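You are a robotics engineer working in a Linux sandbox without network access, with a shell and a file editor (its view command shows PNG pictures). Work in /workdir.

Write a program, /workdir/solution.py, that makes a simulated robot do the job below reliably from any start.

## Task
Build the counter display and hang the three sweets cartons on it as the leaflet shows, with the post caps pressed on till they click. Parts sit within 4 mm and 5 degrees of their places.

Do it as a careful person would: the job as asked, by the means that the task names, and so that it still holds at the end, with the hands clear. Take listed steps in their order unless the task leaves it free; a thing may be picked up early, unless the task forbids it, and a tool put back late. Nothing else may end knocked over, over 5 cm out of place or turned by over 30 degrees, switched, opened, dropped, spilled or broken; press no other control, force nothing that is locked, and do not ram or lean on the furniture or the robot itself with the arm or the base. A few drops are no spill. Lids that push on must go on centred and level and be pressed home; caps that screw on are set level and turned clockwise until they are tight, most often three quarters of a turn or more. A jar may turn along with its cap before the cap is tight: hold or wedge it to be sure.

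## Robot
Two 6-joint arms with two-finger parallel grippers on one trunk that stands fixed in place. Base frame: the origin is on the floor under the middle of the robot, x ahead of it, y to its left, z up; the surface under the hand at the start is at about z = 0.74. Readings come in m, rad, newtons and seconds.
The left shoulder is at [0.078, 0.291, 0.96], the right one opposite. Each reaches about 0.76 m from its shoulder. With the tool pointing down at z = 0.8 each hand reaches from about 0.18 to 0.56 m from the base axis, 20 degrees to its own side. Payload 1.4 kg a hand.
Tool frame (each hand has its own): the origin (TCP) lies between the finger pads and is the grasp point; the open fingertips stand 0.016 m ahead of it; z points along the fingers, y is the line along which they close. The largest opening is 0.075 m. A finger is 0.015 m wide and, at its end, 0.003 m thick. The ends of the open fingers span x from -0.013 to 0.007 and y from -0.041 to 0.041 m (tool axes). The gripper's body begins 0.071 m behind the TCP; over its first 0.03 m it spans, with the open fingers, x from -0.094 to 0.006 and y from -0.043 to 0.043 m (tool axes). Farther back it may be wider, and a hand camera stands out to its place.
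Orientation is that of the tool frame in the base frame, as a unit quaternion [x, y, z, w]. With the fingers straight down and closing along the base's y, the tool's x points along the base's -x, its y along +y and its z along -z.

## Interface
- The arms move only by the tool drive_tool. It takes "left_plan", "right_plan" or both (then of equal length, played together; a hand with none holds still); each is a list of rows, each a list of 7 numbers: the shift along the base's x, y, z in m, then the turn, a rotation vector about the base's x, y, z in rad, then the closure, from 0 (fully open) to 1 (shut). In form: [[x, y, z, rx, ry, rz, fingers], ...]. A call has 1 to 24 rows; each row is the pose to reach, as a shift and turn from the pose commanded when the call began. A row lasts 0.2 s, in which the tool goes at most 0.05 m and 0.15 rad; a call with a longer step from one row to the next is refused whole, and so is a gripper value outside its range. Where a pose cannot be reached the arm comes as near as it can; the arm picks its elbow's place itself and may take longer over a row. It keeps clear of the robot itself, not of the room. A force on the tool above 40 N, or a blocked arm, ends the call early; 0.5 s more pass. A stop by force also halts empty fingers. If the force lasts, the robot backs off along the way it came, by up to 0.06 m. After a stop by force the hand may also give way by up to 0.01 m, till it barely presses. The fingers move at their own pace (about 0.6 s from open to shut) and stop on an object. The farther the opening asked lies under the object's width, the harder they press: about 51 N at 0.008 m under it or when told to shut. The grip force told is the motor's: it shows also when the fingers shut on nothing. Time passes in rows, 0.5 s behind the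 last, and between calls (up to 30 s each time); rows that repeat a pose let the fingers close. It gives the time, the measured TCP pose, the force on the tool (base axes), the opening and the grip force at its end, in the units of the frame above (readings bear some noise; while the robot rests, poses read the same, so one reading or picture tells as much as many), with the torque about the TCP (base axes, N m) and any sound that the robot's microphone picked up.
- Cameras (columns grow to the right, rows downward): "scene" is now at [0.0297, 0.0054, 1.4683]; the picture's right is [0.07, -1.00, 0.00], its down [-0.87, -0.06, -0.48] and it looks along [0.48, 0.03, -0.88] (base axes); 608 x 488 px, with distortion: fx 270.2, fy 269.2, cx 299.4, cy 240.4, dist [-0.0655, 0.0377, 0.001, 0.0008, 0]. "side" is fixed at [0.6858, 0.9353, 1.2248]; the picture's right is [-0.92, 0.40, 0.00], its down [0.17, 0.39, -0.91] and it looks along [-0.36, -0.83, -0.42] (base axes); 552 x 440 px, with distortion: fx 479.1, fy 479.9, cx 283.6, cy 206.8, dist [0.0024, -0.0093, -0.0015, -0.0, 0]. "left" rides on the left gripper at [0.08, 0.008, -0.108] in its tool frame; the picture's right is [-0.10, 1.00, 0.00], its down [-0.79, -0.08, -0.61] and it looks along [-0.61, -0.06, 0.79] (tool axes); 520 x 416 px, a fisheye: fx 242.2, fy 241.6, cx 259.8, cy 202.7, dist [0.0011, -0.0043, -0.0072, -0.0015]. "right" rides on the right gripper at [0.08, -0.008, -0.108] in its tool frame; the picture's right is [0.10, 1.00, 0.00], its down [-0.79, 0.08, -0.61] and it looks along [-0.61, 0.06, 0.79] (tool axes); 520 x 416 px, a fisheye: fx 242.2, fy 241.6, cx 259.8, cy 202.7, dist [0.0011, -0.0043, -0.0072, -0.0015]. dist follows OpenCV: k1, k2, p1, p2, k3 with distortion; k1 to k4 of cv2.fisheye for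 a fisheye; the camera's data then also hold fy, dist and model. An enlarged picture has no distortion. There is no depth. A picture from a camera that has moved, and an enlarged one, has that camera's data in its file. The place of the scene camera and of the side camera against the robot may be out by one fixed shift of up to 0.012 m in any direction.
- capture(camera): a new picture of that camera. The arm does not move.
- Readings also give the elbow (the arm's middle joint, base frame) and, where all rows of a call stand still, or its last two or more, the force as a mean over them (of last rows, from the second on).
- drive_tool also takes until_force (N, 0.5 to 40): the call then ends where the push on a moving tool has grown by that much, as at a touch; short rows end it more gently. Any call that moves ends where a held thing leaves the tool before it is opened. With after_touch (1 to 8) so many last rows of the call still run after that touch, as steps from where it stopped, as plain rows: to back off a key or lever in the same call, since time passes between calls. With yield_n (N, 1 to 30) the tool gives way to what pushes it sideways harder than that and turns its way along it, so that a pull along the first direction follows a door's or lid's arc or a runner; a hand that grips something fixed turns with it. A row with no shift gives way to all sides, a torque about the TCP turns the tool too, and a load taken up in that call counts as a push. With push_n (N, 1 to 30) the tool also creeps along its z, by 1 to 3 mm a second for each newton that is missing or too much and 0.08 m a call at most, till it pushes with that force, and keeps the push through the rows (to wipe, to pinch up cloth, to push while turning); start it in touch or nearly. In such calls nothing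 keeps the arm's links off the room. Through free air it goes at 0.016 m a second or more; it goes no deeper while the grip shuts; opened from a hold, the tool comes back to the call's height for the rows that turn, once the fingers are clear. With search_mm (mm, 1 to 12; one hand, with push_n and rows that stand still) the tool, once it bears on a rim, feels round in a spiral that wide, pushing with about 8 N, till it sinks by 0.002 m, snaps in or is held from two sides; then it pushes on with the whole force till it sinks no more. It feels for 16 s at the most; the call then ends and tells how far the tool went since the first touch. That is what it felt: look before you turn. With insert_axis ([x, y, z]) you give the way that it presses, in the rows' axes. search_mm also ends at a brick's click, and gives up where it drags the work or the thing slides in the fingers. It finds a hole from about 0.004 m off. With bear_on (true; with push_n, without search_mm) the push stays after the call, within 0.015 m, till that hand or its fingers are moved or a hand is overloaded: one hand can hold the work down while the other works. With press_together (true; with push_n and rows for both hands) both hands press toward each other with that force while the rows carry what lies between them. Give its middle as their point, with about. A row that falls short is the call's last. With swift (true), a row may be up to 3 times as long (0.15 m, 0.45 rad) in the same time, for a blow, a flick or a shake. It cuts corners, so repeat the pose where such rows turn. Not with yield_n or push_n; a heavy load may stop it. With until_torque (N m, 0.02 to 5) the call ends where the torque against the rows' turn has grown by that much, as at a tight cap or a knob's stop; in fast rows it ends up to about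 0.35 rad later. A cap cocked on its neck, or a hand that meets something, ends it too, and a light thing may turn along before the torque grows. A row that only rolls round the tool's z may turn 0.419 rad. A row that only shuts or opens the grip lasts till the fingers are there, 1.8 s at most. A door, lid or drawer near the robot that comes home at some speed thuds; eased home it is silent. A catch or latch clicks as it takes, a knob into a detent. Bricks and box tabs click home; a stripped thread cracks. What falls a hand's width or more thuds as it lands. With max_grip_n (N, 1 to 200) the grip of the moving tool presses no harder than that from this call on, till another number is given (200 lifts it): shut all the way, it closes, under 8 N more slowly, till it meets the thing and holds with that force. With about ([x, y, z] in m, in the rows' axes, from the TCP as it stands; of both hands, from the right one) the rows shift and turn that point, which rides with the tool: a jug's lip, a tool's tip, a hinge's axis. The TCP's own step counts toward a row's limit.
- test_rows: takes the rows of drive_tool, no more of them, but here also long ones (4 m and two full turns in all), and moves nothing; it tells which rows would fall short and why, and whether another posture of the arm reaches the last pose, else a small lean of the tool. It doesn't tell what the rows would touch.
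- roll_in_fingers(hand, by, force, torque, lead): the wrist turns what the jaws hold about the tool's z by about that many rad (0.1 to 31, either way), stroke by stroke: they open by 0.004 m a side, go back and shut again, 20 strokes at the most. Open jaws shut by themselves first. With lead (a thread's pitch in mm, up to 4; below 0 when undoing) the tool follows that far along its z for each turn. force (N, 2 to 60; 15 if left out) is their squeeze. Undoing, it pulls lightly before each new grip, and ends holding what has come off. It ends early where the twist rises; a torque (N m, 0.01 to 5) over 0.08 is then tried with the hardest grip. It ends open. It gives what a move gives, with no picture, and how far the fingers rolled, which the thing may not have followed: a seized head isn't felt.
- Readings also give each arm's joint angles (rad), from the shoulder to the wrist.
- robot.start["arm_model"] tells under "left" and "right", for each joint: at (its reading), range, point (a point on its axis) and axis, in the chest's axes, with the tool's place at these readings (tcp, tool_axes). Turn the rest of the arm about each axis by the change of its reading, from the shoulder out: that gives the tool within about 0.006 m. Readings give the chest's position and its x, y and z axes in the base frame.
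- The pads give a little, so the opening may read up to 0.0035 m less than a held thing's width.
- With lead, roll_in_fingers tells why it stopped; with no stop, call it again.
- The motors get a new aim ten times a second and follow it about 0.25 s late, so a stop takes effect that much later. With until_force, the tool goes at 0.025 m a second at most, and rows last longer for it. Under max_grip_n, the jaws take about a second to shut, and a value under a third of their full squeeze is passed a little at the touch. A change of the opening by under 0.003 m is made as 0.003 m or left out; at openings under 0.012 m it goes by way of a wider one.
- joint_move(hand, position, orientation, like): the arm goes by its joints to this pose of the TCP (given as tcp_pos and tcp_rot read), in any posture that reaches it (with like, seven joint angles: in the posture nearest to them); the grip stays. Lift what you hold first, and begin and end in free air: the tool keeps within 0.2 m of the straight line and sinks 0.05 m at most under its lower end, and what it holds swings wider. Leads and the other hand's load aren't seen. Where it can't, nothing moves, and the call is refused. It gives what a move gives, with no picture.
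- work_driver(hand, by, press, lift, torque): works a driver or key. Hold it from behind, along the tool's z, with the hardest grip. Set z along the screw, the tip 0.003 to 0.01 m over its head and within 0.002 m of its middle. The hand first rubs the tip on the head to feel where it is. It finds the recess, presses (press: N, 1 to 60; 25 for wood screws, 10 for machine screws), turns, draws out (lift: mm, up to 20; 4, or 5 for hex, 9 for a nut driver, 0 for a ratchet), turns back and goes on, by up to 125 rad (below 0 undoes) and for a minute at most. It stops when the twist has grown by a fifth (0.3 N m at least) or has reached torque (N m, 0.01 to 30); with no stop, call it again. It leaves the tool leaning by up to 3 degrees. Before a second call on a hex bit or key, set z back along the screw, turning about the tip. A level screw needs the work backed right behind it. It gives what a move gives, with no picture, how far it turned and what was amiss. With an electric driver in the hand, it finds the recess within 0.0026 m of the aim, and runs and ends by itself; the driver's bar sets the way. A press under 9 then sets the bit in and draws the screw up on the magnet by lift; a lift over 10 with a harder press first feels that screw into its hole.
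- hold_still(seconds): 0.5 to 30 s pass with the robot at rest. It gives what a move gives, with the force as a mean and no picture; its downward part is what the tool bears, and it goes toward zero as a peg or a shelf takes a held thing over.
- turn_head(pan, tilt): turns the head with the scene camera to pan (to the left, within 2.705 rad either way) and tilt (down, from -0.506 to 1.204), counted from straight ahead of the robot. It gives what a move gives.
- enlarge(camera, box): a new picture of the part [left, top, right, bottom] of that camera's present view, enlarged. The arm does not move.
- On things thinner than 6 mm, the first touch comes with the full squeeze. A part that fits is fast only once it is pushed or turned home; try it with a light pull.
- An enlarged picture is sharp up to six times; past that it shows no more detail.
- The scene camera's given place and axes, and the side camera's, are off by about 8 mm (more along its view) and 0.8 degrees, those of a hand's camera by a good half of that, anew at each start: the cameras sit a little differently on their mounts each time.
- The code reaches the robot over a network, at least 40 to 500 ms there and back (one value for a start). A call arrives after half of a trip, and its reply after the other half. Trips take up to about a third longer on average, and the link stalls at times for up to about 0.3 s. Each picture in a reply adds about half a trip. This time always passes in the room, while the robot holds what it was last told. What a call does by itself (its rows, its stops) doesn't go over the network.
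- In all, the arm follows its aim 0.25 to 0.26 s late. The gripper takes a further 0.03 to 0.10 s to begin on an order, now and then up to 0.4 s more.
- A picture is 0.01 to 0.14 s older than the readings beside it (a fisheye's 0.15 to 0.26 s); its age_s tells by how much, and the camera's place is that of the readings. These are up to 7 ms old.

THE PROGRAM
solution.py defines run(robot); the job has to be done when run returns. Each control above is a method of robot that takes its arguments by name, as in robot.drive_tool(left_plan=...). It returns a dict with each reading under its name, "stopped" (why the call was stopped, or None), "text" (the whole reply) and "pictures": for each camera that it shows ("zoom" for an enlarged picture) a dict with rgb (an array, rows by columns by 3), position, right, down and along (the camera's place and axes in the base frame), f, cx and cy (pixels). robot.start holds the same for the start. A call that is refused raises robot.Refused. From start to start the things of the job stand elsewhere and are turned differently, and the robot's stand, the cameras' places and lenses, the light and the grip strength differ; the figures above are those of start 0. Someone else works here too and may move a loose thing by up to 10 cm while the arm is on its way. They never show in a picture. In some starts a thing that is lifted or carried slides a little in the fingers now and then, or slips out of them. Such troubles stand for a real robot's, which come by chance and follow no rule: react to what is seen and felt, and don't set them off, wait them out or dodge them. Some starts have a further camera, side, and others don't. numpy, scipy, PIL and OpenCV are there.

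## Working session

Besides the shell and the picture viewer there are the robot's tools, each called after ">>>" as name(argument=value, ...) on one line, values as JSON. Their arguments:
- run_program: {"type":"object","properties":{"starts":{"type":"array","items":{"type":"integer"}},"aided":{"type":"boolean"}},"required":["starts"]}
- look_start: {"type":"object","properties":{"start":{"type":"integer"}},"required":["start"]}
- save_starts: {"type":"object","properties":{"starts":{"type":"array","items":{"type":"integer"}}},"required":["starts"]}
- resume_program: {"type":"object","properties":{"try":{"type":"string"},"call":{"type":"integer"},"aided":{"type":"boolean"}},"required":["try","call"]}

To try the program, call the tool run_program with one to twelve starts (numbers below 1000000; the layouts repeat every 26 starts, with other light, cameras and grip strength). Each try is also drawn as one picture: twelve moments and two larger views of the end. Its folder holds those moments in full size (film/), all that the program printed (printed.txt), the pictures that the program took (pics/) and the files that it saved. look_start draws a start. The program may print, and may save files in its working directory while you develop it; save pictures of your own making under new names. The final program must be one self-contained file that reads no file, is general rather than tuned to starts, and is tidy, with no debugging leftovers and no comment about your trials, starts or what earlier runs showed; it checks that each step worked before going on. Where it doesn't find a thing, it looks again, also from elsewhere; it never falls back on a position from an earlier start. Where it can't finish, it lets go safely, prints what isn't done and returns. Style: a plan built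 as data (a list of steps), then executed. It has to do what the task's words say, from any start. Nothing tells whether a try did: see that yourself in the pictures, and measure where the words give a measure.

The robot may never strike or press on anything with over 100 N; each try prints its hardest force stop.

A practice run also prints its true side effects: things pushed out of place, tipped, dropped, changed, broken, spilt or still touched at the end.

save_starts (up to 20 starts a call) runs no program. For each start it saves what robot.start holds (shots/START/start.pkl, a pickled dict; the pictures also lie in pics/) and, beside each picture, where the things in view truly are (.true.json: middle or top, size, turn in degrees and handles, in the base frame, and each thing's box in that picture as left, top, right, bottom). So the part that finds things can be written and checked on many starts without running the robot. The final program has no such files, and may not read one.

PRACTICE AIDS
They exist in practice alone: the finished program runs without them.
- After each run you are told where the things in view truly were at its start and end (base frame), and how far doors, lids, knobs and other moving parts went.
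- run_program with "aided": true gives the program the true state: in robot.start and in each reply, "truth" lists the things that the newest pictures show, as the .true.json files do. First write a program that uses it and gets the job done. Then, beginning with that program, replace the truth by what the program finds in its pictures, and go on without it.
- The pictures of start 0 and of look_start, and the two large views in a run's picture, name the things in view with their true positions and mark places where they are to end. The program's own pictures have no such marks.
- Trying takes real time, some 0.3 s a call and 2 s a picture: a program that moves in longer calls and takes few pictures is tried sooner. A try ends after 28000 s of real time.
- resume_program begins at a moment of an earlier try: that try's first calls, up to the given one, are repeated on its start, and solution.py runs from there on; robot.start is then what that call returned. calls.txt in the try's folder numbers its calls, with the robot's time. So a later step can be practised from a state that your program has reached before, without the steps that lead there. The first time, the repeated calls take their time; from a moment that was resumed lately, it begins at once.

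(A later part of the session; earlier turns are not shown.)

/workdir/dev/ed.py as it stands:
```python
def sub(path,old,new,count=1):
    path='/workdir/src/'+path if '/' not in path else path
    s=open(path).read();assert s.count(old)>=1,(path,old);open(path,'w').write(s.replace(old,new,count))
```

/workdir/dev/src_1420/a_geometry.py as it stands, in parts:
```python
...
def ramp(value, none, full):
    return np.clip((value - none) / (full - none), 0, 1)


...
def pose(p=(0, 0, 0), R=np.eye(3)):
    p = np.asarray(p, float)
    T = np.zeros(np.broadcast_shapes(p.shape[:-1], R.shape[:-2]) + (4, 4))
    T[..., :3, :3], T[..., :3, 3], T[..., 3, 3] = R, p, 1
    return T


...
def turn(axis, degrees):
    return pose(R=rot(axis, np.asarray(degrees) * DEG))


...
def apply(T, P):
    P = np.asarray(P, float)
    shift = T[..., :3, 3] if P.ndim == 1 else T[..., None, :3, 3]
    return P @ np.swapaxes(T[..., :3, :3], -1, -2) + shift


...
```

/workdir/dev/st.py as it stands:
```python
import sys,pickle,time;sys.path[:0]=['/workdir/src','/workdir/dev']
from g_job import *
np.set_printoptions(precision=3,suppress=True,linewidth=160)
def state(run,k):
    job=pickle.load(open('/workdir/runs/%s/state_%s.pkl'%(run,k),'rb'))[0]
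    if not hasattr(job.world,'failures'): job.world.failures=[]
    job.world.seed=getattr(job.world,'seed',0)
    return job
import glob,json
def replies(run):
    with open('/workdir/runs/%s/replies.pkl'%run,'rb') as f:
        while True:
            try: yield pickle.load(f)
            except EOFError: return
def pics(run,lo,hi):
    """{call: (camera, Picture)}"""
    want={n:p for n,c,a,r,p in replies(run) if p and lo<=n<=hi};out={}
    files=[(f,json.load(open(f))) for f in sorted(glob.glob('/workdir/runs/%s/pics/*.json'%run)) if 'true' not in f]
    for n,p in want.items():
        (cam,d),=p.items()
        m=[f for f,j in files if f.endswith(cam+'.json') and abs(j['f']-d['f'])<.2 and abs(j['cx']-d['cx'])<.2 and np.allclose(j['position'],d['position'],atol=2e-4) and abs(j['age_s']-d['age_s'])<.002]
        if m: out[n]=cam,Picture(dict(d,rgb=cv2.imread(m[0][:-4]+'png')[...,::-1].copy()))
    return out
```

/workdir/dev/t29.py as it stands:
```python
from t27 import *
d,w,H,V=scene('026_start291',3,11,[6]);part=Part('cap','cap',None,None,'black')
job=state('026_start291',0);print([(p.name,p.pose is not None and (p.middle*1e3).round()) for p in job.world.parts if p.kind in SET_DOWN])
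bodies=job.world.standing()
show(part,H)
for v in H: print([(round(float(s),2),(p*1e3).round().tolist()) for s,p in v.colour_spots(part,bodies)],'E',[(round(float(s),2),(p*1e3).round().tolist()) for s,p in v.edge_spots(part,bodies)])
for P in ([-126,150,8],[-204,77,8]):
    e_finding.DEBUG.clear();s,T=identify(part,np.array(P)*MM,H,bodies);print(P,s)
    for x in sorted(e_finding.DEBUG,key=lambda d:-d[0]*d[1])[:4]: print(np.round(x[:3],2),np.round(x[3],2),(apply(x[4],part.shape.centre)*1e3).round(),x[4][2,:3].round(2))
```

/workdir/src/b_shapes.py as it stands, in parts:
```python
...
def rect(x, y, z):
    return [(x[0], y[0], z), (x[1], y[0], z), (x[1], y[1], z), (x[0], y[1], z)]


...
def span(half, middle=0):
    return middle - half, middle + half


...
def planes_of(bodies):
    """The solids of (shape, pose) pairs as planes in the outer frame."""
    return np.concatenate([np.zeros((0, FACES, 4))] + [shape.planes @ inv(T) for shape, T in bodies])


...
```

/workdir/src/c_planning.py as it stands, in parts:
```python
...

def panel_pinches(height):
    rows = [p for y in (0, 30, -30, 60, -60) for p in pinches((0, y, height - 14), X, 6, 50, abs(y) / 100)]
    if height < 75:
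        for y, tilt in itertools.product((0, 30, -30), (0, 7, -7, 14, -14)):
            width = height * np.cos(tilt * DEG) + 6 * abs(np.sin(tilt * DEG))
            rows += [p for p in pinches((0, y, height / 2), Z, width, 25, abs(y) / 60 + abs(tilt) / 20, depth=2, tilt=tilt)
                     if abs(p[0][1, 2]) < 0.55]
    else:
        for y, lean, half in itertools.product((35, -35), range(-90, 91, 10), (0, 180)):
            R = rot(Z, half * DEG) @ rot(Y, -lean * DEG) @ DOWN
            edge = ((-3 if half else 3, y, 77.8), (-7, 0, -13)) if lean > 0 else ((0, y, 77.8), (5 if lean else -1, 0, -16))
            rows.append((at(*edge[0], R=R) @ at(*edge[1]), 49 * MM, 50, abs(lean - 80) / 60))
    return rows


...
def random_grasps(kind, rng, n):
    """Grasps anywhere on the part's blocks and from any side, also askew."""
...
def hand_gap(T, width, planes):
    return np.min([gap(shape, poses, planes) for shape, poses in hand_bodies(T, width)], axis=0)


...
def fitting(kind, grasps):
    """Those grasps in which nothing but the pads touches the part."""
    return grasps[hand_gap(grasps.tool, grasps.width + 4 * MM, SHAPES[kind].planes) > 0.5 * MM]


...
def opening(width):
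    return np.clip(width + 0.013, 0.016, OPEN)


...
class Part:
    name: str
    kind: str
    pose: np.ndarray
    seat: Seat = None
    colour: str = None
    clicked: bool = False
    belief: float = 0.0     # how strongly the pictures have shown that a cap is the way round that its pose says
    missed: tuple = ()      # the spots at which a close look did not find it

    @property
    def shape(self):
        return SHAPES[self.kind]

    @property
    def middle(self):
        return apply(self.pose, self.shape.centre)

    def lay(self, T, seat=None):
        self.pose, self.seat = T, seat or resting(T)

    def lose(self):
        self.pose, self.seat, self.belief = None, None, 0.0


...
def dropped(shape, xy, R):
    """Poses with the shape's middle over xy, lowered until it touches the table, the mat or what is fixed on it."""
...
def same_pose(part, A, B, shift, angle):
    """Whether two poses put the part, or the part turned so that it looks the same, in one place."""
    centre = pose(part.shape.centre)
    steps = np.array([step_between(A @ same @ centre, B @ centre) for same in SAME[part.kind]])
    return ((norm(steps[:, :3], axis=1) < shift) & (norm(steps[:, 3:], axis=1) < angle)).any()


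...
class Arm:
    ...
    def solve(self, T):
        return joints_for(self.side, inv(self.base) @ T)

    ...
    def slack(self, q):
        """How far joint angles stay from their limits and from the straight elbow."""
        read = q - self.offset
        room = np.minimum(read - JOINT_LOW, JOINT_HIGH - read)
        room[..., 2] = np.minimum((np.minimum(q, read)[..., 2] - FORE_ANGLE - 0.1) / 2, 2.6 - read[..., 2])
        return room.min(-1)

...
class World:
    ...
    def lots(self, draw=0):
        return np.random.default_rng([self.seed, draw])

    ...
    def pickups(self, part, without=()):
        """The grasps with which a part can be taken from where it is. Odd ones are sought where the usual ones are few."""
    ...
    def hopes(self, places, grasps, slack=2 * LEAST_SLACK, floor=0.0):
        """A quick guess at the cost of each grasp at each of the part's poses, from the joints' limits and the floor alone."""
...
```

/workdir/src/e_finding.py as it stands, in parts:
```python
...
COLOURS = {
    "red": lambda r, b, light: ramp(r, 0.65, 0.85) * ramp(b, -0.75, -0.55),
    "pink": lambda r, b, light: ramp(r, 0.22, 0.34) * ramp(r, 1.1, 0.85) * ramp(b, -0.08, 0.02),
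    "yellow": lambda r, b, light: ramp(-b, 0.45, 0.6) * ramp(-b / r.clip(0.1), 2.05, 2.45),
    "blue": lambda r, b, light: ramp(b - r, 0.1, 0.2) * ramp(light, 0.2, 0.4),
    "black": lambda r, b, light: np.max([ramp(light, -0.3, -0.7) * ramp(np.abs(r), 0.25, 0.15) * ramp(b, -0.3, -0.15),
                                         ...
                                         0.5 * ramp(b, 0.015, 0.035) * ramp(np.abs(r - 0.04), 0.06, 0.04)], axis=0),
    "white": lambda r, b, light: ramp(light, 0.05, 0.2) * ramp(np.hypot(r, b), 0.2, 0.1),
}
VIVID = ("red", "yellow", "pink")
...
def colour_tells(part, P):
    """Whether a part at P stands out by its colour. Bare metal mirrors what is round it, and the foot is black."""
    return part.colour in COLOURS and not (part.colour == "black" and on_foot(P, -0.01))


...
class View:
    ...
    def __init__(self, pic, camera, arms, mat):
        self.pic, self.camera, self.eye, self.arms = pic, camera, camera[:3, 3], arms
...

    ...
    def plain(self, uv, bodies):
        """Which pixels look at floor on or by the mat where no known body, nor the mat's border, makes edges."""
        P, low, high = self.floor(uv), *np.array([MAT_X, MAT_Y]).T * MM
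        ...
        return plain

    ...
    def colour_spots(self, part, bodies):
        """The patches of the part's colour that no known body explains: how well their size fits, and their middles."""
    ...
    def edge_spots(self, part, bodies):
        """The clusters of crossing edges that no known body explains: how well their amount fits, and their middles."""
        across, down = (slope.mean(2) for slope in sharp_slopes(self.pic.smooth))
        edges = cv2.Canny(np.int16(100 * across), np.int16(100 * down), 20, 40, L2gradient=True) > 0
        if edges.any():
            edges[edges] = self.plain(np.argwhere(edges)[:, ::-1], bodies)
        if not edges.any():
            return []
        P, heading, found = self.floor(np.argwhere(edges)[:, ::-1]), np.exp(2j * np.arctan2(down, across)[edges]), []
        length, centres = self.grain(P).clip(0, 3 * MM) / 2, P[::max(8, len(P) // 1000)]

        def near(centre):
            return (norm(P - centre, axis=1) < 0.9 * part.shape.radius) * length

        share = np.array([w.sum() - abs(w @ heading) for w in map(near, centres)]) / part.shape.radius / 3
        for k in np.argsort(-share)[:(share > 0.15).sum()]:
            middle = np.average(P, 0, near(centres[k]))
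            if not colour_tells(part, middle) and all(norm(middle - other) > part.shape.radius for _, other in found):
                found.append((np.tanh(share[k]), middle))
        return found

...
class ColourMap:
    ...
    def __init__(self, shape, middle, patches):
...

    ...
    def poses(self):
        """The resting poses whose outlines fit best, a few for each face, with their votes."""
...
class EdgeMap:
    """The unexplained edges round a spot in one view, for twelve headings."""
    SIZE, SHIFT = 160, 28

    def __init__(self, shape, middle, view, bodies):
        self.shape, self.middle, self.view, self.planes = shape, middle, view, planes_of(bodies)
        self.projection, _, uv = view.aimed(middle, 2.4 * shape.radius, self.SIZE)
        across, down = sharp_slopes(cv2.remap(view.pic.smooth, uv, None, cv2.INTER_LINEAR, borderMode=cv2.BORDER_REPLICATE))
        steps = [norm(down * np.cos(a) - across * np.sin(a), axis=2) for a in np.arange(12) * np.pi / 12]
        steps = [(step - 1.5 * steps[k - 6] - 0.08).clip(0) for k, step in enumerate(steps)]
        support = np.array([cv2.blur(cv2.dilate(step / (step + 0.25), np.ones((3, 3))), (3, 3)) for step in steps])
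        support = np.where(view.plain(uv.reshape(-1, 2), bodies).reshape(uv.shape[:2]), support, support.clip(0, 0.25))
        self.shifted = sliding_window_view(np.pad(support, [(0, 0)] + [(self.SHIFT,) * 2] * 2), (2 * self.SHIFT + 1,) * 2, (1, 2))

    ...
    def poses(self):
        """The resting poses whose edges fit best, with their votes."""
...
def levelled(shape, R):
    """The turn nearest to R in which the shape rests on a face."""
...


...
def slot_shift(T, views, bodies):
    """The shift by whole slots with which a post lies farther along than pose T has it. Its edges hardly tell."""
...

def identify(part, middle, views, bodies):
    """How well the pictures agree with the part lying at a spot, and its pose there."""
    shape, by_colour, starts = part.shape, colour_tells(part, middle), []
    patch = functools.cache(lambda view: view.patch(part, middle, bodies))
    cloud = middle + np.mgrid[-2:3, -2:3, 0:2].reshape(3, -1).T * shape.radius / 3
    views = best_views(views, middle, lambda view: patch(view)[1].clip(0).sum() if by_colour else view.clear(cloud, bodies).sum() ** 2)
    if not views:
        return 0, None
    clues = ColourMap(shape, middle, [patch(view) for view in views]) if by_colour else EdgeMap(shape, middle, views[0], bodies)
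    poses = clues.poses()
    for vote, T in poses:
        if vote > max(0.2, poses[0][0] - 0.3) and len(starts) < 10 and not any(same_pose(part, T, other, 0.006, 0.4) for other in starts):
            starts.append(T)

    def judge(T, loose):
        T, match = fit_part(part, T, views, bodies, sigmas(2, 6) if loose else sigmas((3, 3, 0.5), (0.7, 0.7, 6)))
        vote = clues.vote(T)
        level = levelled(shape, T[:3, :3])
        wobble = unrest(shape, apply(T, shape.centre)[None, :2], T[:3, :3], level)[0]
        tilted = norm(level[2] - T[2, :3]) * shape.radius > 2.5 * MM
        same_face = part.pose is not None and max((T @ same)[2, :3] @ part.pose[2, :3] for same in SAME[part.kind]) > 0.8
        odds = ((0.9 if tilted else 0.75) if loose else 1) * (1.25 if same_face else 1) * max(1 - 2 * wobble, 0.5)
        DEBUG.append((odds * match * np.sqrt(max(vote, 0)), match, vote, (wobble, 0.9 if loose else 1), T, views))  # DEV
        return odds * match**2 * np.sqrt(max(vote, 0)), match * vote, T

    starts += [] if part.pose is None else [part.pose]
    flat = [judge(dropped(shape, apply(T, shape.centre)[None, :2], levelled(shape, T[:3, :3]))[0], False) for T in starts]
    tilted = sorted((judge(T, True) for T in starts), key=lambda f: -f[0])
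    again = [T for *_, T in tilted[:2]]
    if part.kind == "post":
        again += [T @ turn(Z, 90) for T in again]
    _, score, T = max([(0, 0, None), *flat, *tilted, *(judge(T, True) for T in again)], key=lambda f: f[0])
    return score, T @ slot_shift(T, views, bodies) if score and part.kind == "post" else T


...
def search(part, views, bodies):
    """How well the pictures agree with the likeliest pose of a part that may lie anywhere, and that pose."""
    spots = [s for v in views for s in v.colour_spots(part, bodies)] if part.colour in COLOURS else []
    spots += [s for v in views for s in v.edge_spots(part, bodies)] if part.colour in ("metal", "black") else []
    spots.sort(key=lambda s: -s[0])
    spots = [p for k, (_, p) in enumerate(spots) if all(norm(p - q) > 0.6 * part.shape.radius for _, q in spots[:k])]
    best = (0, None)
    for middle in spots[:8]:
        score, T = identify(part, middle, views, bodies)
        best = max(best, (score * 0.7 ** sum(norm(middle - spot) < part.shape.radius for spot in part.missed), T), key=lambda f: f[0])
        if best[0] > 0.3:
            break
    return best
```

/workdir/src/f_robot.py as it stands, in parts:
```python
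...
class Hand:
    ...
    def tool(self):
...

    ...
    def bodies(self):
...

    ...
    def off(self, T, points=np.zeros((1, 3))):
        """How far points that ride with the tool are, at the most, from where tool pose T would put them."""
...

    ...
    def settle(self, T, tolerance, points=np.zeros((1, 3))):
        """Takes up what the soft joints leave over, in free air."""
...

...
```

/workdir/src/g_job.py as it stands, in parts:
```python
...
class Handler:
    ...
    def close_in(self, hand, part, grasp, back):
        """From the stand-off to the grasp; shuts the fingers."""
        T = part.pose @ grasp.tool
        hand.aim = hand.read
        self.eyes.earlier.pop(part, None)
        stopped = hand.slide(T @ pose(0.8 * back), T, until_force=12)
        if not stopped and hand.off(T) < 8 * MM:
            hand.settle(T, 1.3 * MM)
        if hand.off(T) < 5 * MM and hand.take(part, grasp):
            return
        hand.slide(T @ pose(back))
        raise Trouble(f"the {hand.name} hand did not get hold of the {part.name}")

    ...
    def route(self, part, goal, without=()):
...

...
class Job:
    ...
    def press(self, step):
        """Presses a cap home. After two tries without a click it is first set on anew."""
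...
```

View /tmp/a.png

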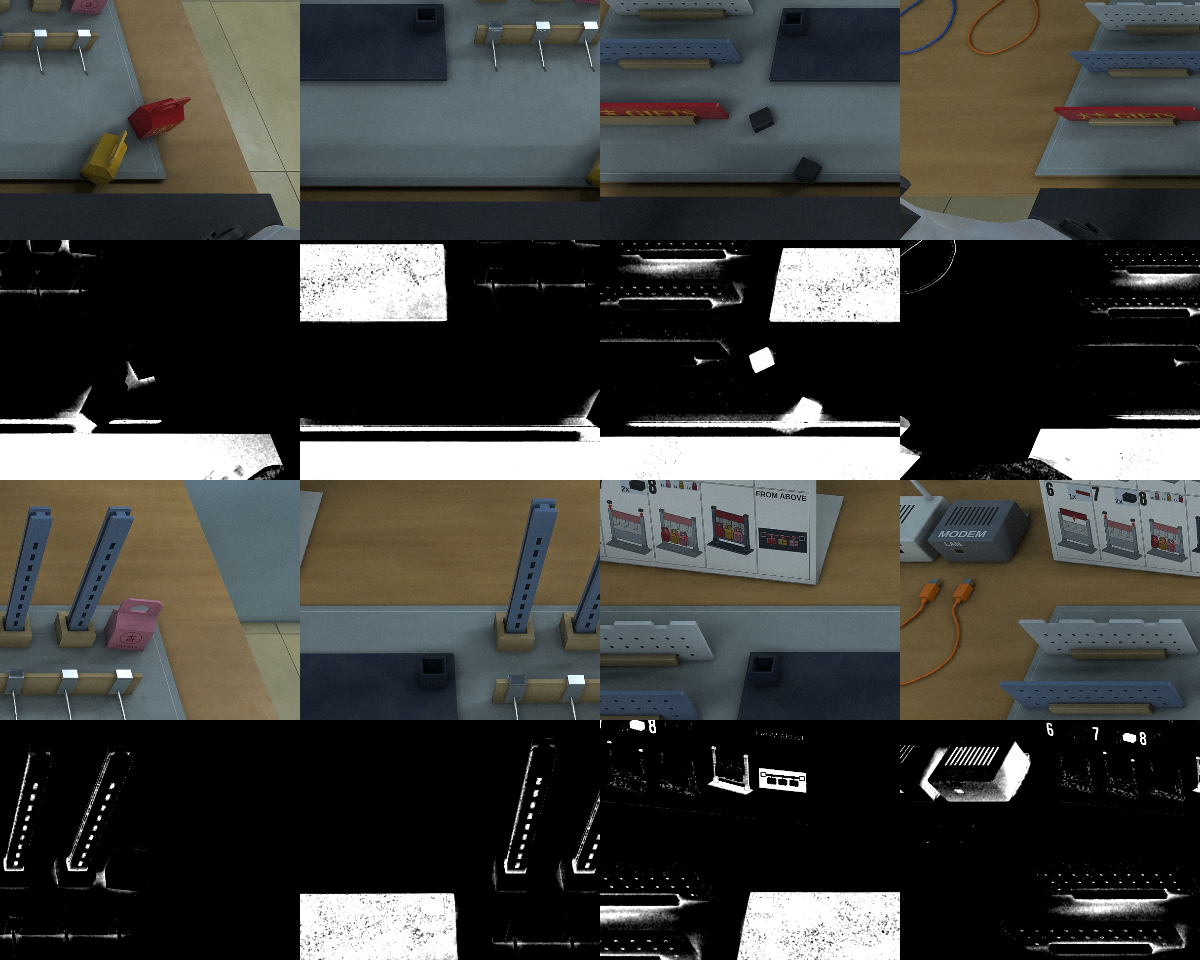

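```bash
cd /workdir; grep "found cap\|gone cap\|TROUBLE\|leg cap" runs/026_start295/trace.txt | sed 's/  */ /g; s/, /,/g' | cut -c1-150 | awk 'NR>2' | head -42; grep -n "found cap\|gone cap\|TROUBLE" runs/026_start296/trace.txt | sed 's/  */ /g; s/, /,/g' | cut -c1-170 | tail -12
```

```text
[29 55/107] found cap [109.0,45.0,8.0] ERR[0.4,-0.0,-0.4] yaw0 tilt 0/0 v0.93 m0.59(t0) v0.93 m0.59(t0) v0.93 m0.57(t0)
[29 55/111] found cap [-104.0,-123.0,8.0] ERR[0.1,0.1,-0.3] yaw-2 tilt 0/0 v0.90 m0.62(t0) v0.90 m0.62(t0) v0.90 m0.62(t0)
[30 55/119] leg cap 5.0 left at [-7.0,0.0,18.0] z [0.77,0.0,-0.64] w29 -> table [-163.0,411.0,12.0]
[35 77/136] found cap [110.0,45.0,8.0] ERR[0.5,0.0,-0.2] yaw0 tilt 0/0 v0.87 m0.73(t0) v0.87 m0.73(t0) v0.72 m0.72(t0)
[42 96/147] TROUBLE the cap slipped out of the left hand 
[53 104/168] found cap None v0.21 m0.28(t90) v0.26 m0.26(t0) v0.20 m0.32(t91)
[55 116/192] found cap None v0.20 m0.25(t90) v0.20 m0.31(t6) v0.16 m0.26(t0)
[57 125/220] found cap [-73.0,71.0,16.0] ERR[0.4,-1.7,0.6] yaw-4 tilt 3/155 v0.53 m0.49(t3) v0.55 m0.43(t170) v0.51 m0.41(t0)
[352 553/989] leg cap 2.6 left at [6.0,0.0,19.0] z [-0.64,0.0,-0.77] w29 -> top 0 [25.0,120.0,252.0]
[358 570/1013] found cap None v0.43 m0.34(t1) v0.21 m0.39(t8) v0.32 m0.36(t5)
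[358 570/1013] TROUBLE the cap is not where it was 
[368 578/1041] found cap [21.0,121.0,255.0] ERR[95.2,48.4,241.3] yaw-41 tilt 1/156 v1.00 m0.31(t1) v1.00 m0.15(t1) v0.16 m0.31(t0)
[375 593/1059] TROUBLE the cap is not where it was 
[386 605/1088] found cap None v1.00 m0.28(t1) v1.00 m0.17(t1) v0.17 m0.28(t0)
[388 618/1106] found cap None v1.00 m0.28(t1) v1.00 m0.17(t0) v0.17 m0.29(t0)
[390 627/1126] found cap None v1.00 m0.28(t1) v1.00 m0.17(t0) v0.18 m0.35(t0)
[392 637/1146] found cap None v1.00 m0.28(t1) v1.00 m0.21(t2) v0.18 m0.30(t0)
[394 648/1163] found cap None v1.00 m0.22(t1) v1.00 m0.21(t2) v0.18 m0.30(t0)
[397 664/1191] found cap [-75.0,74.0,15.0] ERR[-1.2,1.3,1.0] yaw6 tilt 168/156 v1.00 m0.24(t2) v1.00 m0.21(t2) v0.61 m0.52(t168)
[399 676/1205] leg cap 10.1 left at [0.0,4.0,-2.0] z [0.0,-0.5,0.87] w25 -> air [-116.0,-69.0,303.0]
[402 686/1217] found cap None v-0.86 m0.25(t180) v-0.49 m0.43(t165) v0.00 m0.42(t165)
[402 686/1217] TROUBLE the cap is not where it was 
[411 692/1241] found cap None v1.00 m0.28(t1) v1.00 m0.16(t1) v0.20 m0.28(t180)
[413 706/1264] found cap None v1.00 m0.28(t1) v1.00 m0.27(t1) v0.18 m0.36(t86)
[415 717/1285] found cap None v1.00 m0.28(t1) v1.00 m0.27(t1) v0.18 m0.36(t86)
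[417 728/1309] found cap None v1.00 m0.28(t1) v1.00 m0.26(t1) v0.17 m0.42(t90)
[419 742/1330] found cap None v1.00 m0.24(t0) v1.00 m0.15(t0) v0.17 m0.30(t90)
[422 758/1352] found cap None v1.00 m0.21(t1) v1.00 m0.15(t0) v0.16 m0.30(t80)
[424 769/1371] found cap None v1.00 m0.21(t1) v1.00 m0.15(t0) v0.16 m0.30(t80)
[426 780/1390] found cap None v1.00 m0.21(t1) v1.00 m0.15(t0) v0.16 m0.30(t80)
[428 792/1410] found cap None v1.00 m0.21(t1) v1.00 m0.17(t1) v0.16 m0.30(t80)
[430 806/1424] leg cap 2.3 left at [-6.0,0.0,19.0] z [0.64,0.0,-0.77] w29 -> top 0 [25.0,120.0,252.0]
[435 814/1438] found cap [-104.0,-123.0,8.0] ERR[-0.1,0.0,-0.3] yaw-0 tilt 0/0 v0.84 m0.73(t0) v0.84 m0.73(t0) v0.73 m0.73(t0)
[443 828/1459] leg cap 2.3 left at [-6.0,0.0,19.0] z [0.64,0.0,-0.77] w29 -> top 0 [25.0,120.0,252.0]
[484 874/1549] found cap None v1.00 m0.19(t0) v0.21 m0.22(t180) v0.16 m0.22(t0)
[486 886/1563] found cap None v1.00 m0.19(t0) v0.18 m0.28(t92) v0.18 m0.23(t90)
[488 896/1578] found cap None v1.00 m0.19(t0) v0.18 m0.28(t92) v0.17 m0.28(t84)
[490 905/1593] found cap None v1.00 m0.27(t2) v0.18 m0.28(t92) v0.18 m0.23(t90)
[492 916/1612] found cap None v1.00 m0.27(t2) v0.13 m0.31(t90) v0.16 m0.25(t90)
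[495 932/1636] found cap None v1.00 m0.27(t2) v0.13 m0.31(t90) v0.16 m0.25(t90)
[497 942/1653] found cap None v1.00 m0.27(t2) v0.13 m0.31(t90) v0.16 m0.25(t90)
[499 951/1669] found cap None v1.00 m0.27(t2) v0.16 m0.38(t90) v0.13 m0.31(t90)
36:[29 46/92] found cap [-180.0,271.0,8.0] ERR[-0.1,0.3,-0.1] yaw0 tilt 0/0 v0.95 m0.66(t0) v0.95 m0.66(t0) v0.95 m0.65(t0)
293:[310 411/667] TROUBLE the sign has turned too far in the fingers 
296:[312 416/674] TROUBLE the left arm did not get through: None 
333:[362 476/815] found cap None v-2.49 m0.01(t0) v-2.48 m0.03(t1) v-2.49 m0.03(t2)
334:[362 476/815] TROUBLE the cap is not where it was 
337:[371 479/830] found cap [-171.0,175.0,8.0] ERR[0.3,-0.1,-0.4] yaw-0 tilt 0/0 v0.95 m0.62(t0) v0.96 m0.69(t4) v0.96 m0.70(t6)
342:[375 488/845] found cap [-171.0,175.0,7.0] ERR[0.1,-0.4,-0.6] yaw-0 tilt 0/0 v0.95 m0.84(t0) v0.95 m0.84(t0) v0.97 m0.81(t0)
373:[402 525/933] found cap [-194.0,-38.0,8.0] ERR[-0.1,-0.1,-0.4] yaw0 tilt 0/0 v0.93 m0.76(t0) v0.93 m0.76(t0) v0.89 m0.75(t0)
392:[417 553/992] found cap [-86.0,-226.0,8.0] ERR[0.5,0.2,-0.4] yaw0 tilt 1/0 v0.96 m0.76(t1) v0.96 m0.75(t0) v0.96 m0.78(t3)
397:[421 559/1005] found cap [-86.0,-226.0,8.0] ERR[0.2,0.1,-0.2] yaw-0 tilt 0/0 v0.92 m0.68(t0) v0.92 m0.68(t0) v0.93 m0.68(t0)
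537:[553 757/1359] found cap [25.0,-120.0,260.0] ERR[3.0,0.4,0.1] yaw1 tilt 2/1 v1.00 m0.67(t1)
538:[553 757/1359] found cap [23.0,120.0,261.0] ERR[1.4,-0.4,-0.0] yaw1 tilt 0/1 v1.00 m0.67(t1)
```

```bash
cd /workdir; grep "found sign\|TROUBLE\|leg sign" runs/026_start292/trace.txt | sed 's/  */ /g; s/, /,/g' | cut -c1-170 | head; ls runs/026_start292/*.pkl; cat dev/bench3.py | cut -c1-220
```

```text
[305 451/796] leg sign 2.8 left at [0.0,-5.0,42.0] z [0.0,0.71,-0.71] w6 -> grooves sign [25.0,0.0,200.0]
[316 465/822] leg sign 2.8 left at [0.0,-5.0,42.0] z [0.0,0.71,-0.71] w6 -> grooves sign [25.0,0.0,200.0]
[318 472/831] TROUBLE the sign slipped out of the left hand 
[329 479/856] found sign [20.0,189.0,3.0] ERR[0.7,0.2,-0.0] yaw0 tilt 90/90 v0.00 m0.40(t1) v0.66 m0.67(t90) v0.65 m0.67(t90)
[330 479/865] TROUBLE there is no way to get at the sign 
[331 479/873] TROUBLE there is no way to get at the sign 
[332 479/882] TROUBLE there is no way to get at the sign 
[333 479/891] TROUBLE there is no way to get at the sign 
[334 479/902] TROUBLE there is no way to get at the sign 
[335 479/911] TROUBLE there is no way to get at the sign 
runs/026_start292/replies.pkl
runs/026_start292/state_0.pkl
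runs/026_start292/state_1.pkl
runs/026_start292/state_2.pkl
runs/026_start292/state_3.pkl
runs/026_start292/state_4.pkl
runs/026_start292/state_5.pkl
runs/026_start292/state_6.pkl
runs/026_start292/state_7.pkl
# random drops: python3 bench3.py first last [kinds]
from bench2 import *
def stable(kind):
    sh=SHAPES[kind];h=ConvexHull(sh.corners);com=sh.centre if kind!='hook' else np.array([-.008,0,-.018]);com=com if kind!='carton' else np.array([0,0,.03])
    out={}
    for s,e in zip(h.simplices,h.equations):
        a,b,c=h.points[s];p=com-(e[:3]@com+e[3])*e[:3]
        u=np.linalg.lstsq(np.c_[b-a,c-a],p-a,rcond=None)[0]
        if u.min()>-1e-6 and u.sum()<1+1e-6: out[tuple(e[:3].round(2))]=e[:3],-(e[:3]@com+e[3])
    low=min(d for _,d in out.values())
    return [Rotation.align_vectors([-Z],[n])[0].as_matrix() for n,d in out.values() if d<2.1*low]
def scene(n,kinds=None):
    rng=np.random.default_rng(n);i=int(rng.integers(26));job=make(i);w=job.world
    ks=[k for k,s in enumerate(PLAN) if s.action=='place' and (not kinds or s.kind in kinds)]
    k=int(rng.choice(ks))
    if k>2:
        try: job.clear_behind()
        except Trouble: pass
    for s in PLAN[:k]:
        if s.action=='place':
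            p=job.candidates(s)[0];p.lay(SEATS[s.goal].pose,SEATS[s.goal]);p.clicked=True;job.finished.add(s)
    for h in job.hands: h.read=h.aim=PARKED
    s=PLAN[k];p=job.candidates(s)[0];goal=SEATS[s.goal];a=p.middle[:2];b=goal.pose[:2,3]
    air=apply(inv(w.kit),[.33,.03,1])[:2];Rs=stable(p.kind);planes=planes_of(w.standing([p]))
    while True:
        c=rng.dirichlet([.5,.5,.3])@np.array([a,b,air])+rng.normal(size=2)*.035
        T=dropped(p.shape,c[None],rot(Z,rng.uniform(0,7))@Rs[rng.integers(len(Rs))])
        if T[0,2,3]+(T[0,2,:3]@p.shape.corners.T).min()<.011 and gap(p.shape,T,planes)[0]>-.0005 and apply(w.kit@T[0],p.shape.centre)[0]>.15: break
    p.lay(T[0]);job.undone=lambda:[s for s in PLAN[:k+1] if not job.is_done(s)];job.clear_behind=lambda:None
    return job,p,'%d L%d %s at %s up %s'%(n,i,s.goal,(p.middle*1000).round().astype(int).tolist(),p.pose[2,:3].round(1).tolist())
if __name__=='__main__':
    for n in range(int(sys.argv[1]),int(sys.argv[2])):
        job,p,name=scene(n,sys.argv[3:]);log.clear();t=time.time();job.execute()
        print('FAIL' if job.undone() else 'ok',name,'%.0fs'%(time.time()-t),*log[:6],flush=True)
```

```bash
cd /workdir/dev; cat > t30.py <<'E'
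from st import *
job=state('026_start292',7);w=job.world;p=[p for p in w.parts if p.kind=='sign'][0]
T=pose(np.array([20,189,3])*MM,rot(Z,(169+90)*DEG)@rot(Y,90*DEG))@pose(-p.shape.centre);p.lay(T)
print((apply(T,p.shape.corners)*1e3).round()[::2].tolist(),w.kit[:3,3])
g=w.grasps['sign'];print(len(g))
def why(g):
    out=collections.Counter()
    for hand,arm in enumerate(w.arms):
        G=g[g.hand==hand];q=arm.solve(T@G.tool);ok=arm.slack(q)>LEAST_SLACK;G,q=G[ok],q[ok];print('hand',hand,'reach',len(G))
        if not len(G): continue
        B=w.bodies([p]);C=np.array([arm.gap(q,opening(G.width),planes_of([b])) for b in B])
        good=C[:2].min(0)>0;print(' above mat',good.sum(),'best mat',C[:2].min(0).max())
        for k in np.argsort(-C.min(0))[:5]: print('  ',(G.tool[k,:3,3]*1e3).round(),(T@G.tool[k])[:3,2].round(2),G.width[k].round(3),C[:,k].argmin(),(C[:,k].min()*1e3).round(1))
why(g);print(len(w.pickups(p)))
r=random_grasps('sign',w.lots(),120000);r=r[np.isfinite(w.hopes(T[None],r,LEAST_SLACK,TABLE_Z*MM)[0])];r=r[hand_gap(T@r.tool,opening(r.width),MAT.planes)>0];print(len(r));why(fitting('sign',r))
pk=w.pickups(p);print(len(pk),w.route(p,pk,SEATS['grooves sign']))
E
OMP_NUM_THREADS=1 python3 t30.py 2>&1 | tail -40 | cut -c1-200; (OMP_NUM_THREADS=1 timeout 500 python3 bench3.py 0 14 sign > /tmp/s.txt 2>&1 &); OMP_NUM_THREADS=1 timeout 500 python3 bench3.py 100 114 notched > /tmp/n.txt 2>&1; cat /tmp/s.txt /tmp/n.txt | grep -v Setback | cut -c1-150
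```

```text
[[-87.0, 235.0, 6.0], [137.0, 192.0, -0.0], [-97.0, 186.0, 6.0], [127.0, 143.0, 0.0]] [0.402 0.086 0.749]
792
hand 0 reach 61
 above mat 0 best mat -0.0040263161063194275
   [-2.  1. 25.] [-0. -0. -1.] 0.05 1 -4.0
   [-2. 31. 25.] [-0. -0. -1.] 0.05 1 -4.0
   [ -2. -29.  25.] [-0. -0. -1.] 0.05 1 -4.0
   [-2. 30. 25.] [ 0.49 -0.1  -0.87] 0.05 1 -4.1
   [ -2. -30.  25.] [ 0.49 -0.1  -0.87] 0.05 1 -4.1
hand 1 reach 46
 above mat 0 best mat -0.03147247061133385
   [ 0. 57. 43.] [ 0.66  0.75 -0.  ] 0.006 0 -31.5
   [ 0. 27. 43.] [ 0.66  0.75 -0.  ] 0.006 0 -31.5
   [ 0. -3. 43.] [ 0.66  0.75 -0.  ] 0.006 0 -31.5
   [  0. -63.  43.] [ 0.44  0.9  -0.  ] 0.006 0 -31.5
   [  0. -33.  43.] [ 0.66  0.75 -0.  ] 0.006 0 -31.6
0
0
hand 0 reach 0
hand 1 reach 0
0 None
FAIL 0 L22 grooves sign at [-37, -14, 13] up [-1.0, 0.0, 0.0] 91s <TROUBLE there is no way to get at the sign > <TROUBLE there is no way to get at the
ok 1 L12 grooves sign at [-31, 137, 13] up [-1.0, 0.0, 0.0] 1s sign:l>grooves sign(6)
ok 2 L21 grooves sign at [-21, 124, 13] up [-1.0, 0.0, 0.0] 1s sign:l>grooves sign(5) <path 0s room 19 n5>
ok 3 L21 grooves sign at [-54, 83, 13] up [1.0, 0.0, 0.0] 1s sign:r>grooves sign(7)
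ok 4 L18 grooves sign at [-105, 52, 13] up [1.0, 0.0, 0.0] 1s sign:r>grooves sign(5)
ok 5 L17 grooves sign at [-15, 14, 13] up [-1.0, 0.0, 0.0] 1s sign:r>grooves sign(8) <path 0s room 19 n7>
ok 6 L11 grooves sign at [-41, 174, 13] up [-1.0, 0.0, 0.0] 1s sign:l>grooves sign(5)
ok 7 L24 grooves sign at [-137, 56, 13] up [1.0, 0.0, 0.0] 1s sign:l>grooves sign(5)
FAIL 8 L18 grooves sign at [-13, 35, 13] up [1.0, 0.0, 0.0] 86s <TROUBLE there is no way to get at the sign > <TROUBLE there is no way to get at the s
ok 9 L10 grooves sign at [-66, -2, 13] up [-1.0, 0.0, 0.0] 1s <path 0s room 16 n4> sign:l>grooves sign(6)
ok 10 L20 grooves sign at [-89, 100, 13] up [1.0, 0.0, 0.0] 1s sign:l>grooves sign(5)
ok 11 L3 grooves sign at [-178, 28, 13] up [1.0, 0.0, 0.0] 2s sign:r>grooves sign(4)
ok 12 L15 grooves sign at [-31, 5, 13] up [-1.0, 0.0, 0.0] 2s sign:r>grooves sign(5) <path 1s room 4 nFalse> <TROUBLE no free way for the right arm > 
ok 13 L23 grooves sign at [-125, 104, 13] up [-1.0, 0.0, 0.0] 1s sign:l>grooves sign(5)
FAIL 100 L19 grooves notched at [21, 17, 13] up [1.0, 0.0, 0.0] 42s <TROUBLE there is no way to get at the notched pegboard > <TROUBLE there is no way
FAIL 101 L8 grooves notched at [39, 6, 13] up [1.0, 0.0, 0.0] 40s <TROUBLE there is no way to get at the notched pegboard > <TROUBLE there is no way t
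FAIL 102 L11 grooves notched at [-143, 63, 13] up [-1.0, 0.0, 0.0] 48s <TROUBLE there is no way to get at the notched pegboard > <TROUBLE there is no 
FAIL 103 L14 grooves notched at [34, 187, 13] up [-1.0, 0.0, 0.0] 45s <TROUBLE there is no way to get at the notched pegboard > <TROUBLE there is no w
FAIL 104 L18 grooves notched at [13, 25, 13] up [1.0, 0.0, 0.0] 41s <TROUBLE there is no way to get at the notched pegboard > <TROUBLE there is no way
ok 105 L7 grooves notched at [-77, 18, 13] up [1.0, 0.0, 0.0] 1s
FAIL 106 L14 grooves notched at [-29, 42, 13] up [-1.0, 0.0, 0.0] 39s <TROUBLE there is no way to get at the notched pegboard > <TROUBLE there is no w
FAIL 107 L2 grooves notched at [-119, -17, 3] up [1.0, 0.0, 0.0] 26s <TROUBLE there is no way to get at the notched pegboard > <TROUBLE there is no wa
FAIL 108 L0 grooves notched at [-26, 53, 13] up [1.0, 0.0, 0.0] 43s <TROUBLE there is no way to get at the notched pegboard > <TROUBLE there is no way
FAIL 109 L14 grooves notched at [26, 47, 13] up [-1.0, 0.0, 0.0] 36s <TROUBLE there is no way to get at the notched pegboard > <TROUBLE there is no wa
FAIL 110 L15 grooves notched at [18, 7, 13] up [-1.0, 0.0, 0.0] 38s <TROUBLE there is no way to get at the notched pegboard > <TROUBLE there is no way
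FAIL 111 L12 grooves notched at [54, -10, 13] up [1.0, 0.0, 0.0] 34s <TROUBLE there is no way to get at the notched pegboard > <TROUBLE there is no wa
FAIL 112 L5 grooves notched at [-10, 37, 13] up [1.0, 0.0, 0.0] 40s <TROUBLE there is no way to get at the notched pegboard > <TROUBLE there is no way
```

```bash
cd /workdir; sed -n 1,60p src/d_vision.py; cat dev/t22.py | cut -c1-250; ls dev | tr '\n' ' '
```

```text
from c_planning import *  # DEV


# ---------------------------------------------------------------- pictures and edge fitting

class Picture:
    def __init__(self, data):
        self.rgb = data["rgb"]
        self.size = np.array(self.rgb.shape[1::-1])
        self.focal = np.array([data["f"], data.get("fy", data["f"])])
        self.middle = np.array([data["cx"], data["cy"]]) - 0.5
        self.model, self.dist = data.get("model"), np.array(data.get("dist", [0.0] * 5))
        axes = np.array([data["right"], data["down"], data["along"]]).T
        self.told = pose(data["position"], Rotation.from_matrix(axes).as_matrix())
        self.smooth = cv2.GaussianBlur(np.sqrt(self.rgb.astype(np.float32) + 4), (0, 0), 0.7)

    def project(self, P):
        """Pixels of points in the camera's frame."""
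        k = self.dist
        if self.model == "fisheye":
            r = np.hypot(P[..., 0], P[..., 1]) + 1e-12
            t = np.minimum(np.arctan2(r, P[..., 2]), 1.3)
            xy = P[..., :2] * (t * np.polyval([*k[::-1], 1], t * t) / r)[..., None]
        else:
            xy = P[..., :2] / np.maximum(P[..., 2:], 1e-3)
            x, y = xy[..., 0], xy[..., 1]
            r2 = np.minimum(x * x + y * y, 3)
            xy = xy * np.polyval([k[4], k[1], k[0], 1], r2)[..., None] + np.stack(
                [2 * k[2] * x * y + k[3] * (r2 + 2 * x * x), k[2] * (r2 + 2 * y * y) + 2 * k[3] * x * y], -1)
        return xy * self.focal + self.middle

    def rays(self, uv):
        K = np.array([[self.focal[0], 0, self.middle[0]], [0, self.focal[1], self.middle[1]], [0, 0, 1]])
        undistort = cv2.fisheye.undistortPoints if self.model == "fisheye" else cv2.undistortPoints
        xy = undistort(np.asarray(uv, float).reshape(-1, 1, 2), K, self.dist).reshape(-1, 2)
        return unit(np.c_[xy, np.ones(len(xy))])

    def shows(self, P, border=3):
        uv = self.project(P)
        inside = (P[..., 2] > 0.02) & (uv > border).all(-1) & (uv < self.size - 1 - border).all(-1)
        return inside & (norm(uv - self.middle, axis=-1) < 0.47 * self.size[0] - border) if self.model == "fisheye" else inside


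def crowded(sight, half, centre, focal):
    """Which edge pieces run so close inside another that a picture cannot tell them apart. All is relative to the eye."""
    across, far = unit(np.cross(half, sight)), norm(sight, axis=1, keepdims=True)
    across *= np.where(across @ centre > 0, -1, 1)[:, None]
    along = np.cross(across, sight / far)
    inward = -sight @ across.T
    beside = np.abs(sight / far @ along.T) < 1.25 * np.abs((half * along).sum(1)) / far.T
    return (beside & (np.abs(across @ across.T) > 0.97) & (inward > 1e-7) & (inward < np.maximum(1.2 * MM, 2.5 * far / focal))).any(1)


def edge_pieces(pic, camera, shapes, poses, chunk=14, most=10):
    """Short visible pieces of the shapes' edges: the shape's index, the middle and half the piece in its frame."""
    owner = np.concatenate([np.full(len(s.edges), k) for k, s in enumerate(shapes)])
    edges, radii = np.concatenate([s.edges for s in shapes]), np.concatenate([s.radii for s in shapes])
    seen, n = apply((inv(camera) @ poses)[owner], edges), 24
    P = seen[:, :1] + ((np.arange(n) + 0.5) / n)[:, None] * (seen[:, 1:] - seen[:, :1])
    inside = pic.shows(P, -20)
from capflip import *
import e_finding
out=[]
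for f in sorted(glob.glob('/workdir/runs/02[024]*/looks/*.pkl')+glob.glob('/workdir/runs/019*/looks/*.pkl')):
    d=pickle.load(open(f,'rb'))
    if d['kinds'] or len(d['pics'])<2 or d['K'] is None: continue
    d=load(f);w,V=setup(d)
    for p in w.loose():
        if p.kind!='cap' or not V[1].pic.shows(apply(inv(V[1].camera),p.middle[None]),100)[0] or V[1].pic.focal[0]<700: continue
        ts=[apply(inv(d['K']),t['centre']) for t in d['truth'] if t['name']=='post cap']
        if not ts: continue
        row=[]
        for g in (0,1):
            for v in V:
                v.__dict__.pop('gloom',None)
                if not g: v.gloom=np.zeros(v.colours[0].shape,bool)
            s,T=identify(p,p.middle,V,w.standing([p]))
            row.append((s,min(norm(apply(T,p.shape.centre)-t) for t in ts)*1e3 if T is not None else 99))
        out.append((f[14:-4],row))
print(len(out),'mean',np.mean([r for _,r in out],0).round(2))
for f,r in out:
    if abs(r[0][0]-r[1][0])>.04 or r[1][1]>2 or r[1][0]<.3: print(f,np.round(r,2).tolist())
006_start3.pkl 006_start9.pkl __pycache__ b10.py b3.py b4.py b5.py b6.py b7.py b8.py b9.py bench0.py bench1.py bench2.py bench3.py built_021.py cal.py cams3.pkl capdata.py capflip.py capset.py capstat.py crop.py draw.py drops.txt ed.py ex.py f0.py f1.py f2.py f3.py f4.py firstfit.py h1.py h2.py hookset.py j0.py j1.py j2.py j3.py j4.py k0.py k1.py k2.py k3.py kin.py lk.py m.py main_dev.py main_drop.py main_resume.py mdl.py mem.py p0.py p1.py p2.py p3.py postslide.py raw.py rb.py resume.txt show.py src_1030 src_1210 src_1420 st.py sum.sh t0.py t1.py t10.py t11.py t12.py t13.py t14.py t15.py t16.py t17.py t2.py t20.py t21.py t22.py t23.py t24.py t25.py t26.py t27.py t28.py t29.py t3.py t30.py t4.py t5.py t6.py t7.py t8.py t9.py tr.sh tracing.py v0.py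 vis.py 
```

```bash
cd /workdir; cp -r src dev/src_1640; PYTHONPATH=dev python3 - <<'E'
from ed import sub
f='src/e_finding.py'
sub(f,'''    "white": lambda r, b, light: ramp(light, 0.05, 0.2) * ramp(np.hypot(r, b), 0.2, 0.1),
''','')
sub(f,'Bare metal mirrors what is round it, and the foot is black.','Metal and white look much like the mat, and the foot is black.')
sub(f,'''        edges = cv2.Canny(np.int16(100 * across), np.int16(100 * down), 20, 40, L2gradient=True) > 0
''','''        noise = cv2.medianBlur(np.uint8(np.hypot(across, down).clip(0, 0.6) * 400), 21) / 400
        edges = cv2.Canny(*np.int16(100 * np.array([across, down]) / np.maximum(1, 11 * noise)), 20, 40, L2gradient=True) > 0
''')
sub(f,'''    poses = clues.poses()
    for vote, T in poses:
        if vote > max(0.2, poses[0][0] - 0.3) and len(starts) < 10 and not any(same_pose(part, T, other, 0.006, 0.4) for other in starts):
            starts.append(T)

''','''
''')
sub(f,'shape, by_colour, starts = part.shape, colour_tells(part, middle), []','shape, by_colour = part.shape, colour_tells(part, middle)')
sub(f,'''    starts += [] if part.pose is None else [part.pose]
    flat = [judge(dropped(shape, apply(T, shape.centre)[None, :2], levelled(shape, T[:3, :3]))[0], False) for T in starts]
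    tilted = sorted((judge(T, True) for T in starts), key=lambda f: -f[0])
    again = [T for *_, T in tilted[:2]]
    if part.kind == "post":
        again += [T @ turn(Z, 90) for T in again]
    _, score, T = max([(0, 0, None), *flat, *tilted, *(judge(T, True) for T in again)], key=lambda f: f[0])
    return score, T @ slot_shift(T, views, bodies) if score and part.kind == "post" else T
''','''    def best_from(starts):
        flat = [judge(dropped(shape, apply(T, shape.centre)[None, :2], levelled(shape, T[:3, :3]))[0], False) for T in starts]
        tilted = sorted((judge(T, True) for T in starts), key=lambda f: -f[0])
        again = [T for *_, T in tilted[:2]]
        if part.kind == "post":
            again += [T @ turn(Z, 90) for T in again]
        return max([(0, 0, None), *flat, *tilted, *(judge(T, True) for T in again)], key=lambda f: f[0])

    best = best_from(distinct(part, clues.poses()) + ([] if part.pose is None else [part.pose]))
    if by_colour and part.colour == "black" and 0.1 < best[1] < 0.35:       # shadows may have misled
        edges = EdgeMap(shape, apply(best[2], shape.centre), views[0], bodies, wary=False)
        best = max(best, best_from(distinct(part, edges.poses())), key=lambda f: f[0])
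    _, score, T = best
    return score, T @ slot_shift(T, views, bodies) if score and part.kind == "post" else T
''')
sub(f,'''def identify(part,''','''def distinct(part, poses):
    """The best few of the voted poses that differ from one another."""
    found = []
    for vote, T in poses:
        if vote > max(0.2, poses[0][0] - 0.3) and len(found) < 10 and not any(same_pose(part, T, other, 0.006, 0.4) for other in found):
            found.append(T)
    return found


def identify(part,''')
sub(f,'''    def __init__(self, shape, middle, view, bodies):
        self.shape, self.middle, self.view, self.planes''','''    def __init__(self, shape, middle, view, bodies, wary=True):
        self.shape, self.middle, self.view, self.planes''')
sub(f,'''        support = np.where(view.plain(uv.reshape(-1, 2), bodies).reshape(uv.shape[:2]), support, support.clip(0, 0.25))
''','''        if wary:
            support = np.where(view.plain(uv.reshape(-1, 2), bodies).reshape(uv.shape[:2]), support, support.clip(0, 0.25))
''')
sub(f,'''    """The unexplained edges round a spot in one view, for twelve headings."""''','''    """The edges round a spot in one view, for twelve headings. If wary, those that other things may make count less."""''')
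sub(f,'''    spots = [s for v in views for s in v.colour_spots(part, bodies)] if part.colour in COLOURS else []
    spots += [s for v in views for s in v.edge_spots(part, bodies)] if part.colour in ("metal", "black") else []
    spots.sort(key=lambda s: -s[0])
    spots = [p for k, (_, p) in enumerate(spots) if all(norm(p - q) > 0.6 * part.shape.radius for _, q in spots[:k])]
    best = (0, None)
    for middle in spots[:8]:
''','''    def likeliest(spots, count):
        spots.sort(key=lambda s: -s[0])
        return [p for k, (_, p) in enumerate(spots) if all(norm(p - q) > 0.6 * part.shape.radius for _, q in spots[:k])][:count]

    def middles():
        if part.colour in COLOURS:
            yield from likeliest([s for v in views for s in v.colour_spots(part, bodies)], 8)
        if part.last is not None:
            yield np.append(part.last[:2], 0.01)
        if part.colour in ("metal", "black", "white"):
            yield from likeliest([s for v in views for s in v.edge_spots(part, bodies)], 8 if part.colour == "metal" else 4)

    best = (0, None)
    for middle in middles():
''')
f='src/c_planning.py'
sub(f,'''    missed: tuple = ()      # the spots at which a close look did not find it
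''','''    missed: tuple = ()      # the spots at which a close look did not find it
    last: np.ndarray = None     # where its middle was when it got lost
''')
sub(f,'''        self.pose, self.seat, self.belief = None, None, 0.0''','''        self.last, self.pose, self.seat, self.belief = self.middle, None, None, 0.0''')
sub(f,'''def panel_pinches(height):''','''def by_the_tips(T, width, force, cost):
    """A grasp of a panel, drawn back so that the fingertips end just short of the far face, on which it may be lying."""
    side = np.sign(T[0, 2])
    beyond = (side * apply(T, np.array(rect((-5, 7), span(width / MM / 2 + 10), 16)) * MM)[:, 0]).max() / MM - 2.3
    return at(-side * beyond, 0, 0.6) @ T, width, force, cost + 1.5


def panel_pinches(height):''')
sub(f,'''abs(lean - 80) / 60))
    return rows
''','''abs(lean - 80) / 60))
    return rows + [by_the_tips(*row) for row in rows if abs(row[0][0, 2]) > 0.7 and abs(row[0][0, 1]) < 0.01]
''')
f='src/g_job.py'
sub(f,'''            hand.settle(T, 1.3 * MM)
        if hand.off(T) < 5 * MM and''','''            hand.settle(T, 1.3 * MM)
            if part.shape.height(part.pose) < 8 * MM:
                hand.press(T, 2)
        if hand.off(T) < 5 * MM and''')
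sub(f,'part.shape.height(part.pose) < 8 * MM','np.ptp(part.shape.corners @ part.pose[2, :3]) < 8 * MM')
E
grep -n "\.lose()" src/*.py | cut -c1-120; cd dev; OMP_NUM_THREADS=1 python3 t29.py 2>&1 | tail -18 | cut -c1-200;  OMP_NUM_THREADS=1 python3 t30.py 2>&1 | tail -22 | cut -c1-200 | head -12
```

```text
src/f_robot.py:79:            part.lose()
src/f_robot.py:183:            part.lose()
src/g_job.py:107:            part.lose()
src/g_job.py:135:            part.lose()
src/g_job.py:160:            part.lose()
src/g_job.py:629:                part.lose()
[(0.77, [-217.0, -323.0, 8.0])] E []
[(0.55, [-223.0, -327.0, 8.0])] E []
[(0.39, [27.0, 340.0, 8.0]), (0.78, [32.0, 316.0, 8.0]), (0.65, [-128.0, 148.0, 8.0]), (0.34, [-204.0, 77.0, 8.0])] E []
[(0.47, [31.0, 324.0, 8.0])] E []
[] E []
[] E []
[(0.93, [32.0, 321.0, 8.0])] E []
[(0.64, [31.0, 327.0, 8.0])] E []
[-126, 150, 8] 0.5428401801598777
[0.56 0.58 0.93] [0. 1.] [-126.  150.    8.] [ 0. -0.  1.]
[0.41 0.63 0.94] [0.06 0.9 ] [-126.  150.    8.] [ 0.05 -0.04  1.  ]
[0.39 0.64 0.94] [0.09 0.9 ] [-126.  150.    8.] [ 0.09 -0.05  0.99]
[0.46 0.47 0.94] [0. 1.] [-127.  150.    8.] [ 0.  0. -1.]
[-204, 77, 8] 0.22968346285958027
[0.32 0.44 0.52] [0. 1.] [-197.   73.    8.] [ 0. -0.  1.]
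[0.26 0.51 0.52] [0.04 0.9 ] [-197.   73.    8.] [ 0.01 -0.05  1.  ]
[0.24 0.5  0.52] [0.05 0.9 ] [-197.   73.    8.] [ 0.   -0.07  1.  ]
[0.28 0.39 0.54] [0. 1.] [-198.   73.    8.] [ 0. -0. -1.]
[[-87.0, 235.0, 6.0], [137.0, 192.0, -0.0], [-97.0, 186.0, 6.0], [127.0, 143.0, 0.0]] [0.402 0.086 0.749]
792
hand 0 reach 61
 above mat 0 best mat -0.0040263161063194275
   [-2.  1. 25.] [-0. -0. -1.] 0.05 1 -4.0
   [-2. 31. 25.] [-0. -0. -1.] 0.05 1 -4.0
   [ -2. -29.  25.] [-0. -0. -1.] 0.05 1 -4.0
   [-2. 30. 25.] [ 0.49 -0.1  -0.87] 0.05 1 -4.1
   [ -2. -30.  25.] [ 0.49 -0.1  -0.87] 0.05 1 -4.1
hand 1 reach 46
 above mat 0 best mat -0.03147247061133385
   [ 0. 57. 43.] [ 0.66  0.75 -0.  ] 0.006 0 -31.5
```

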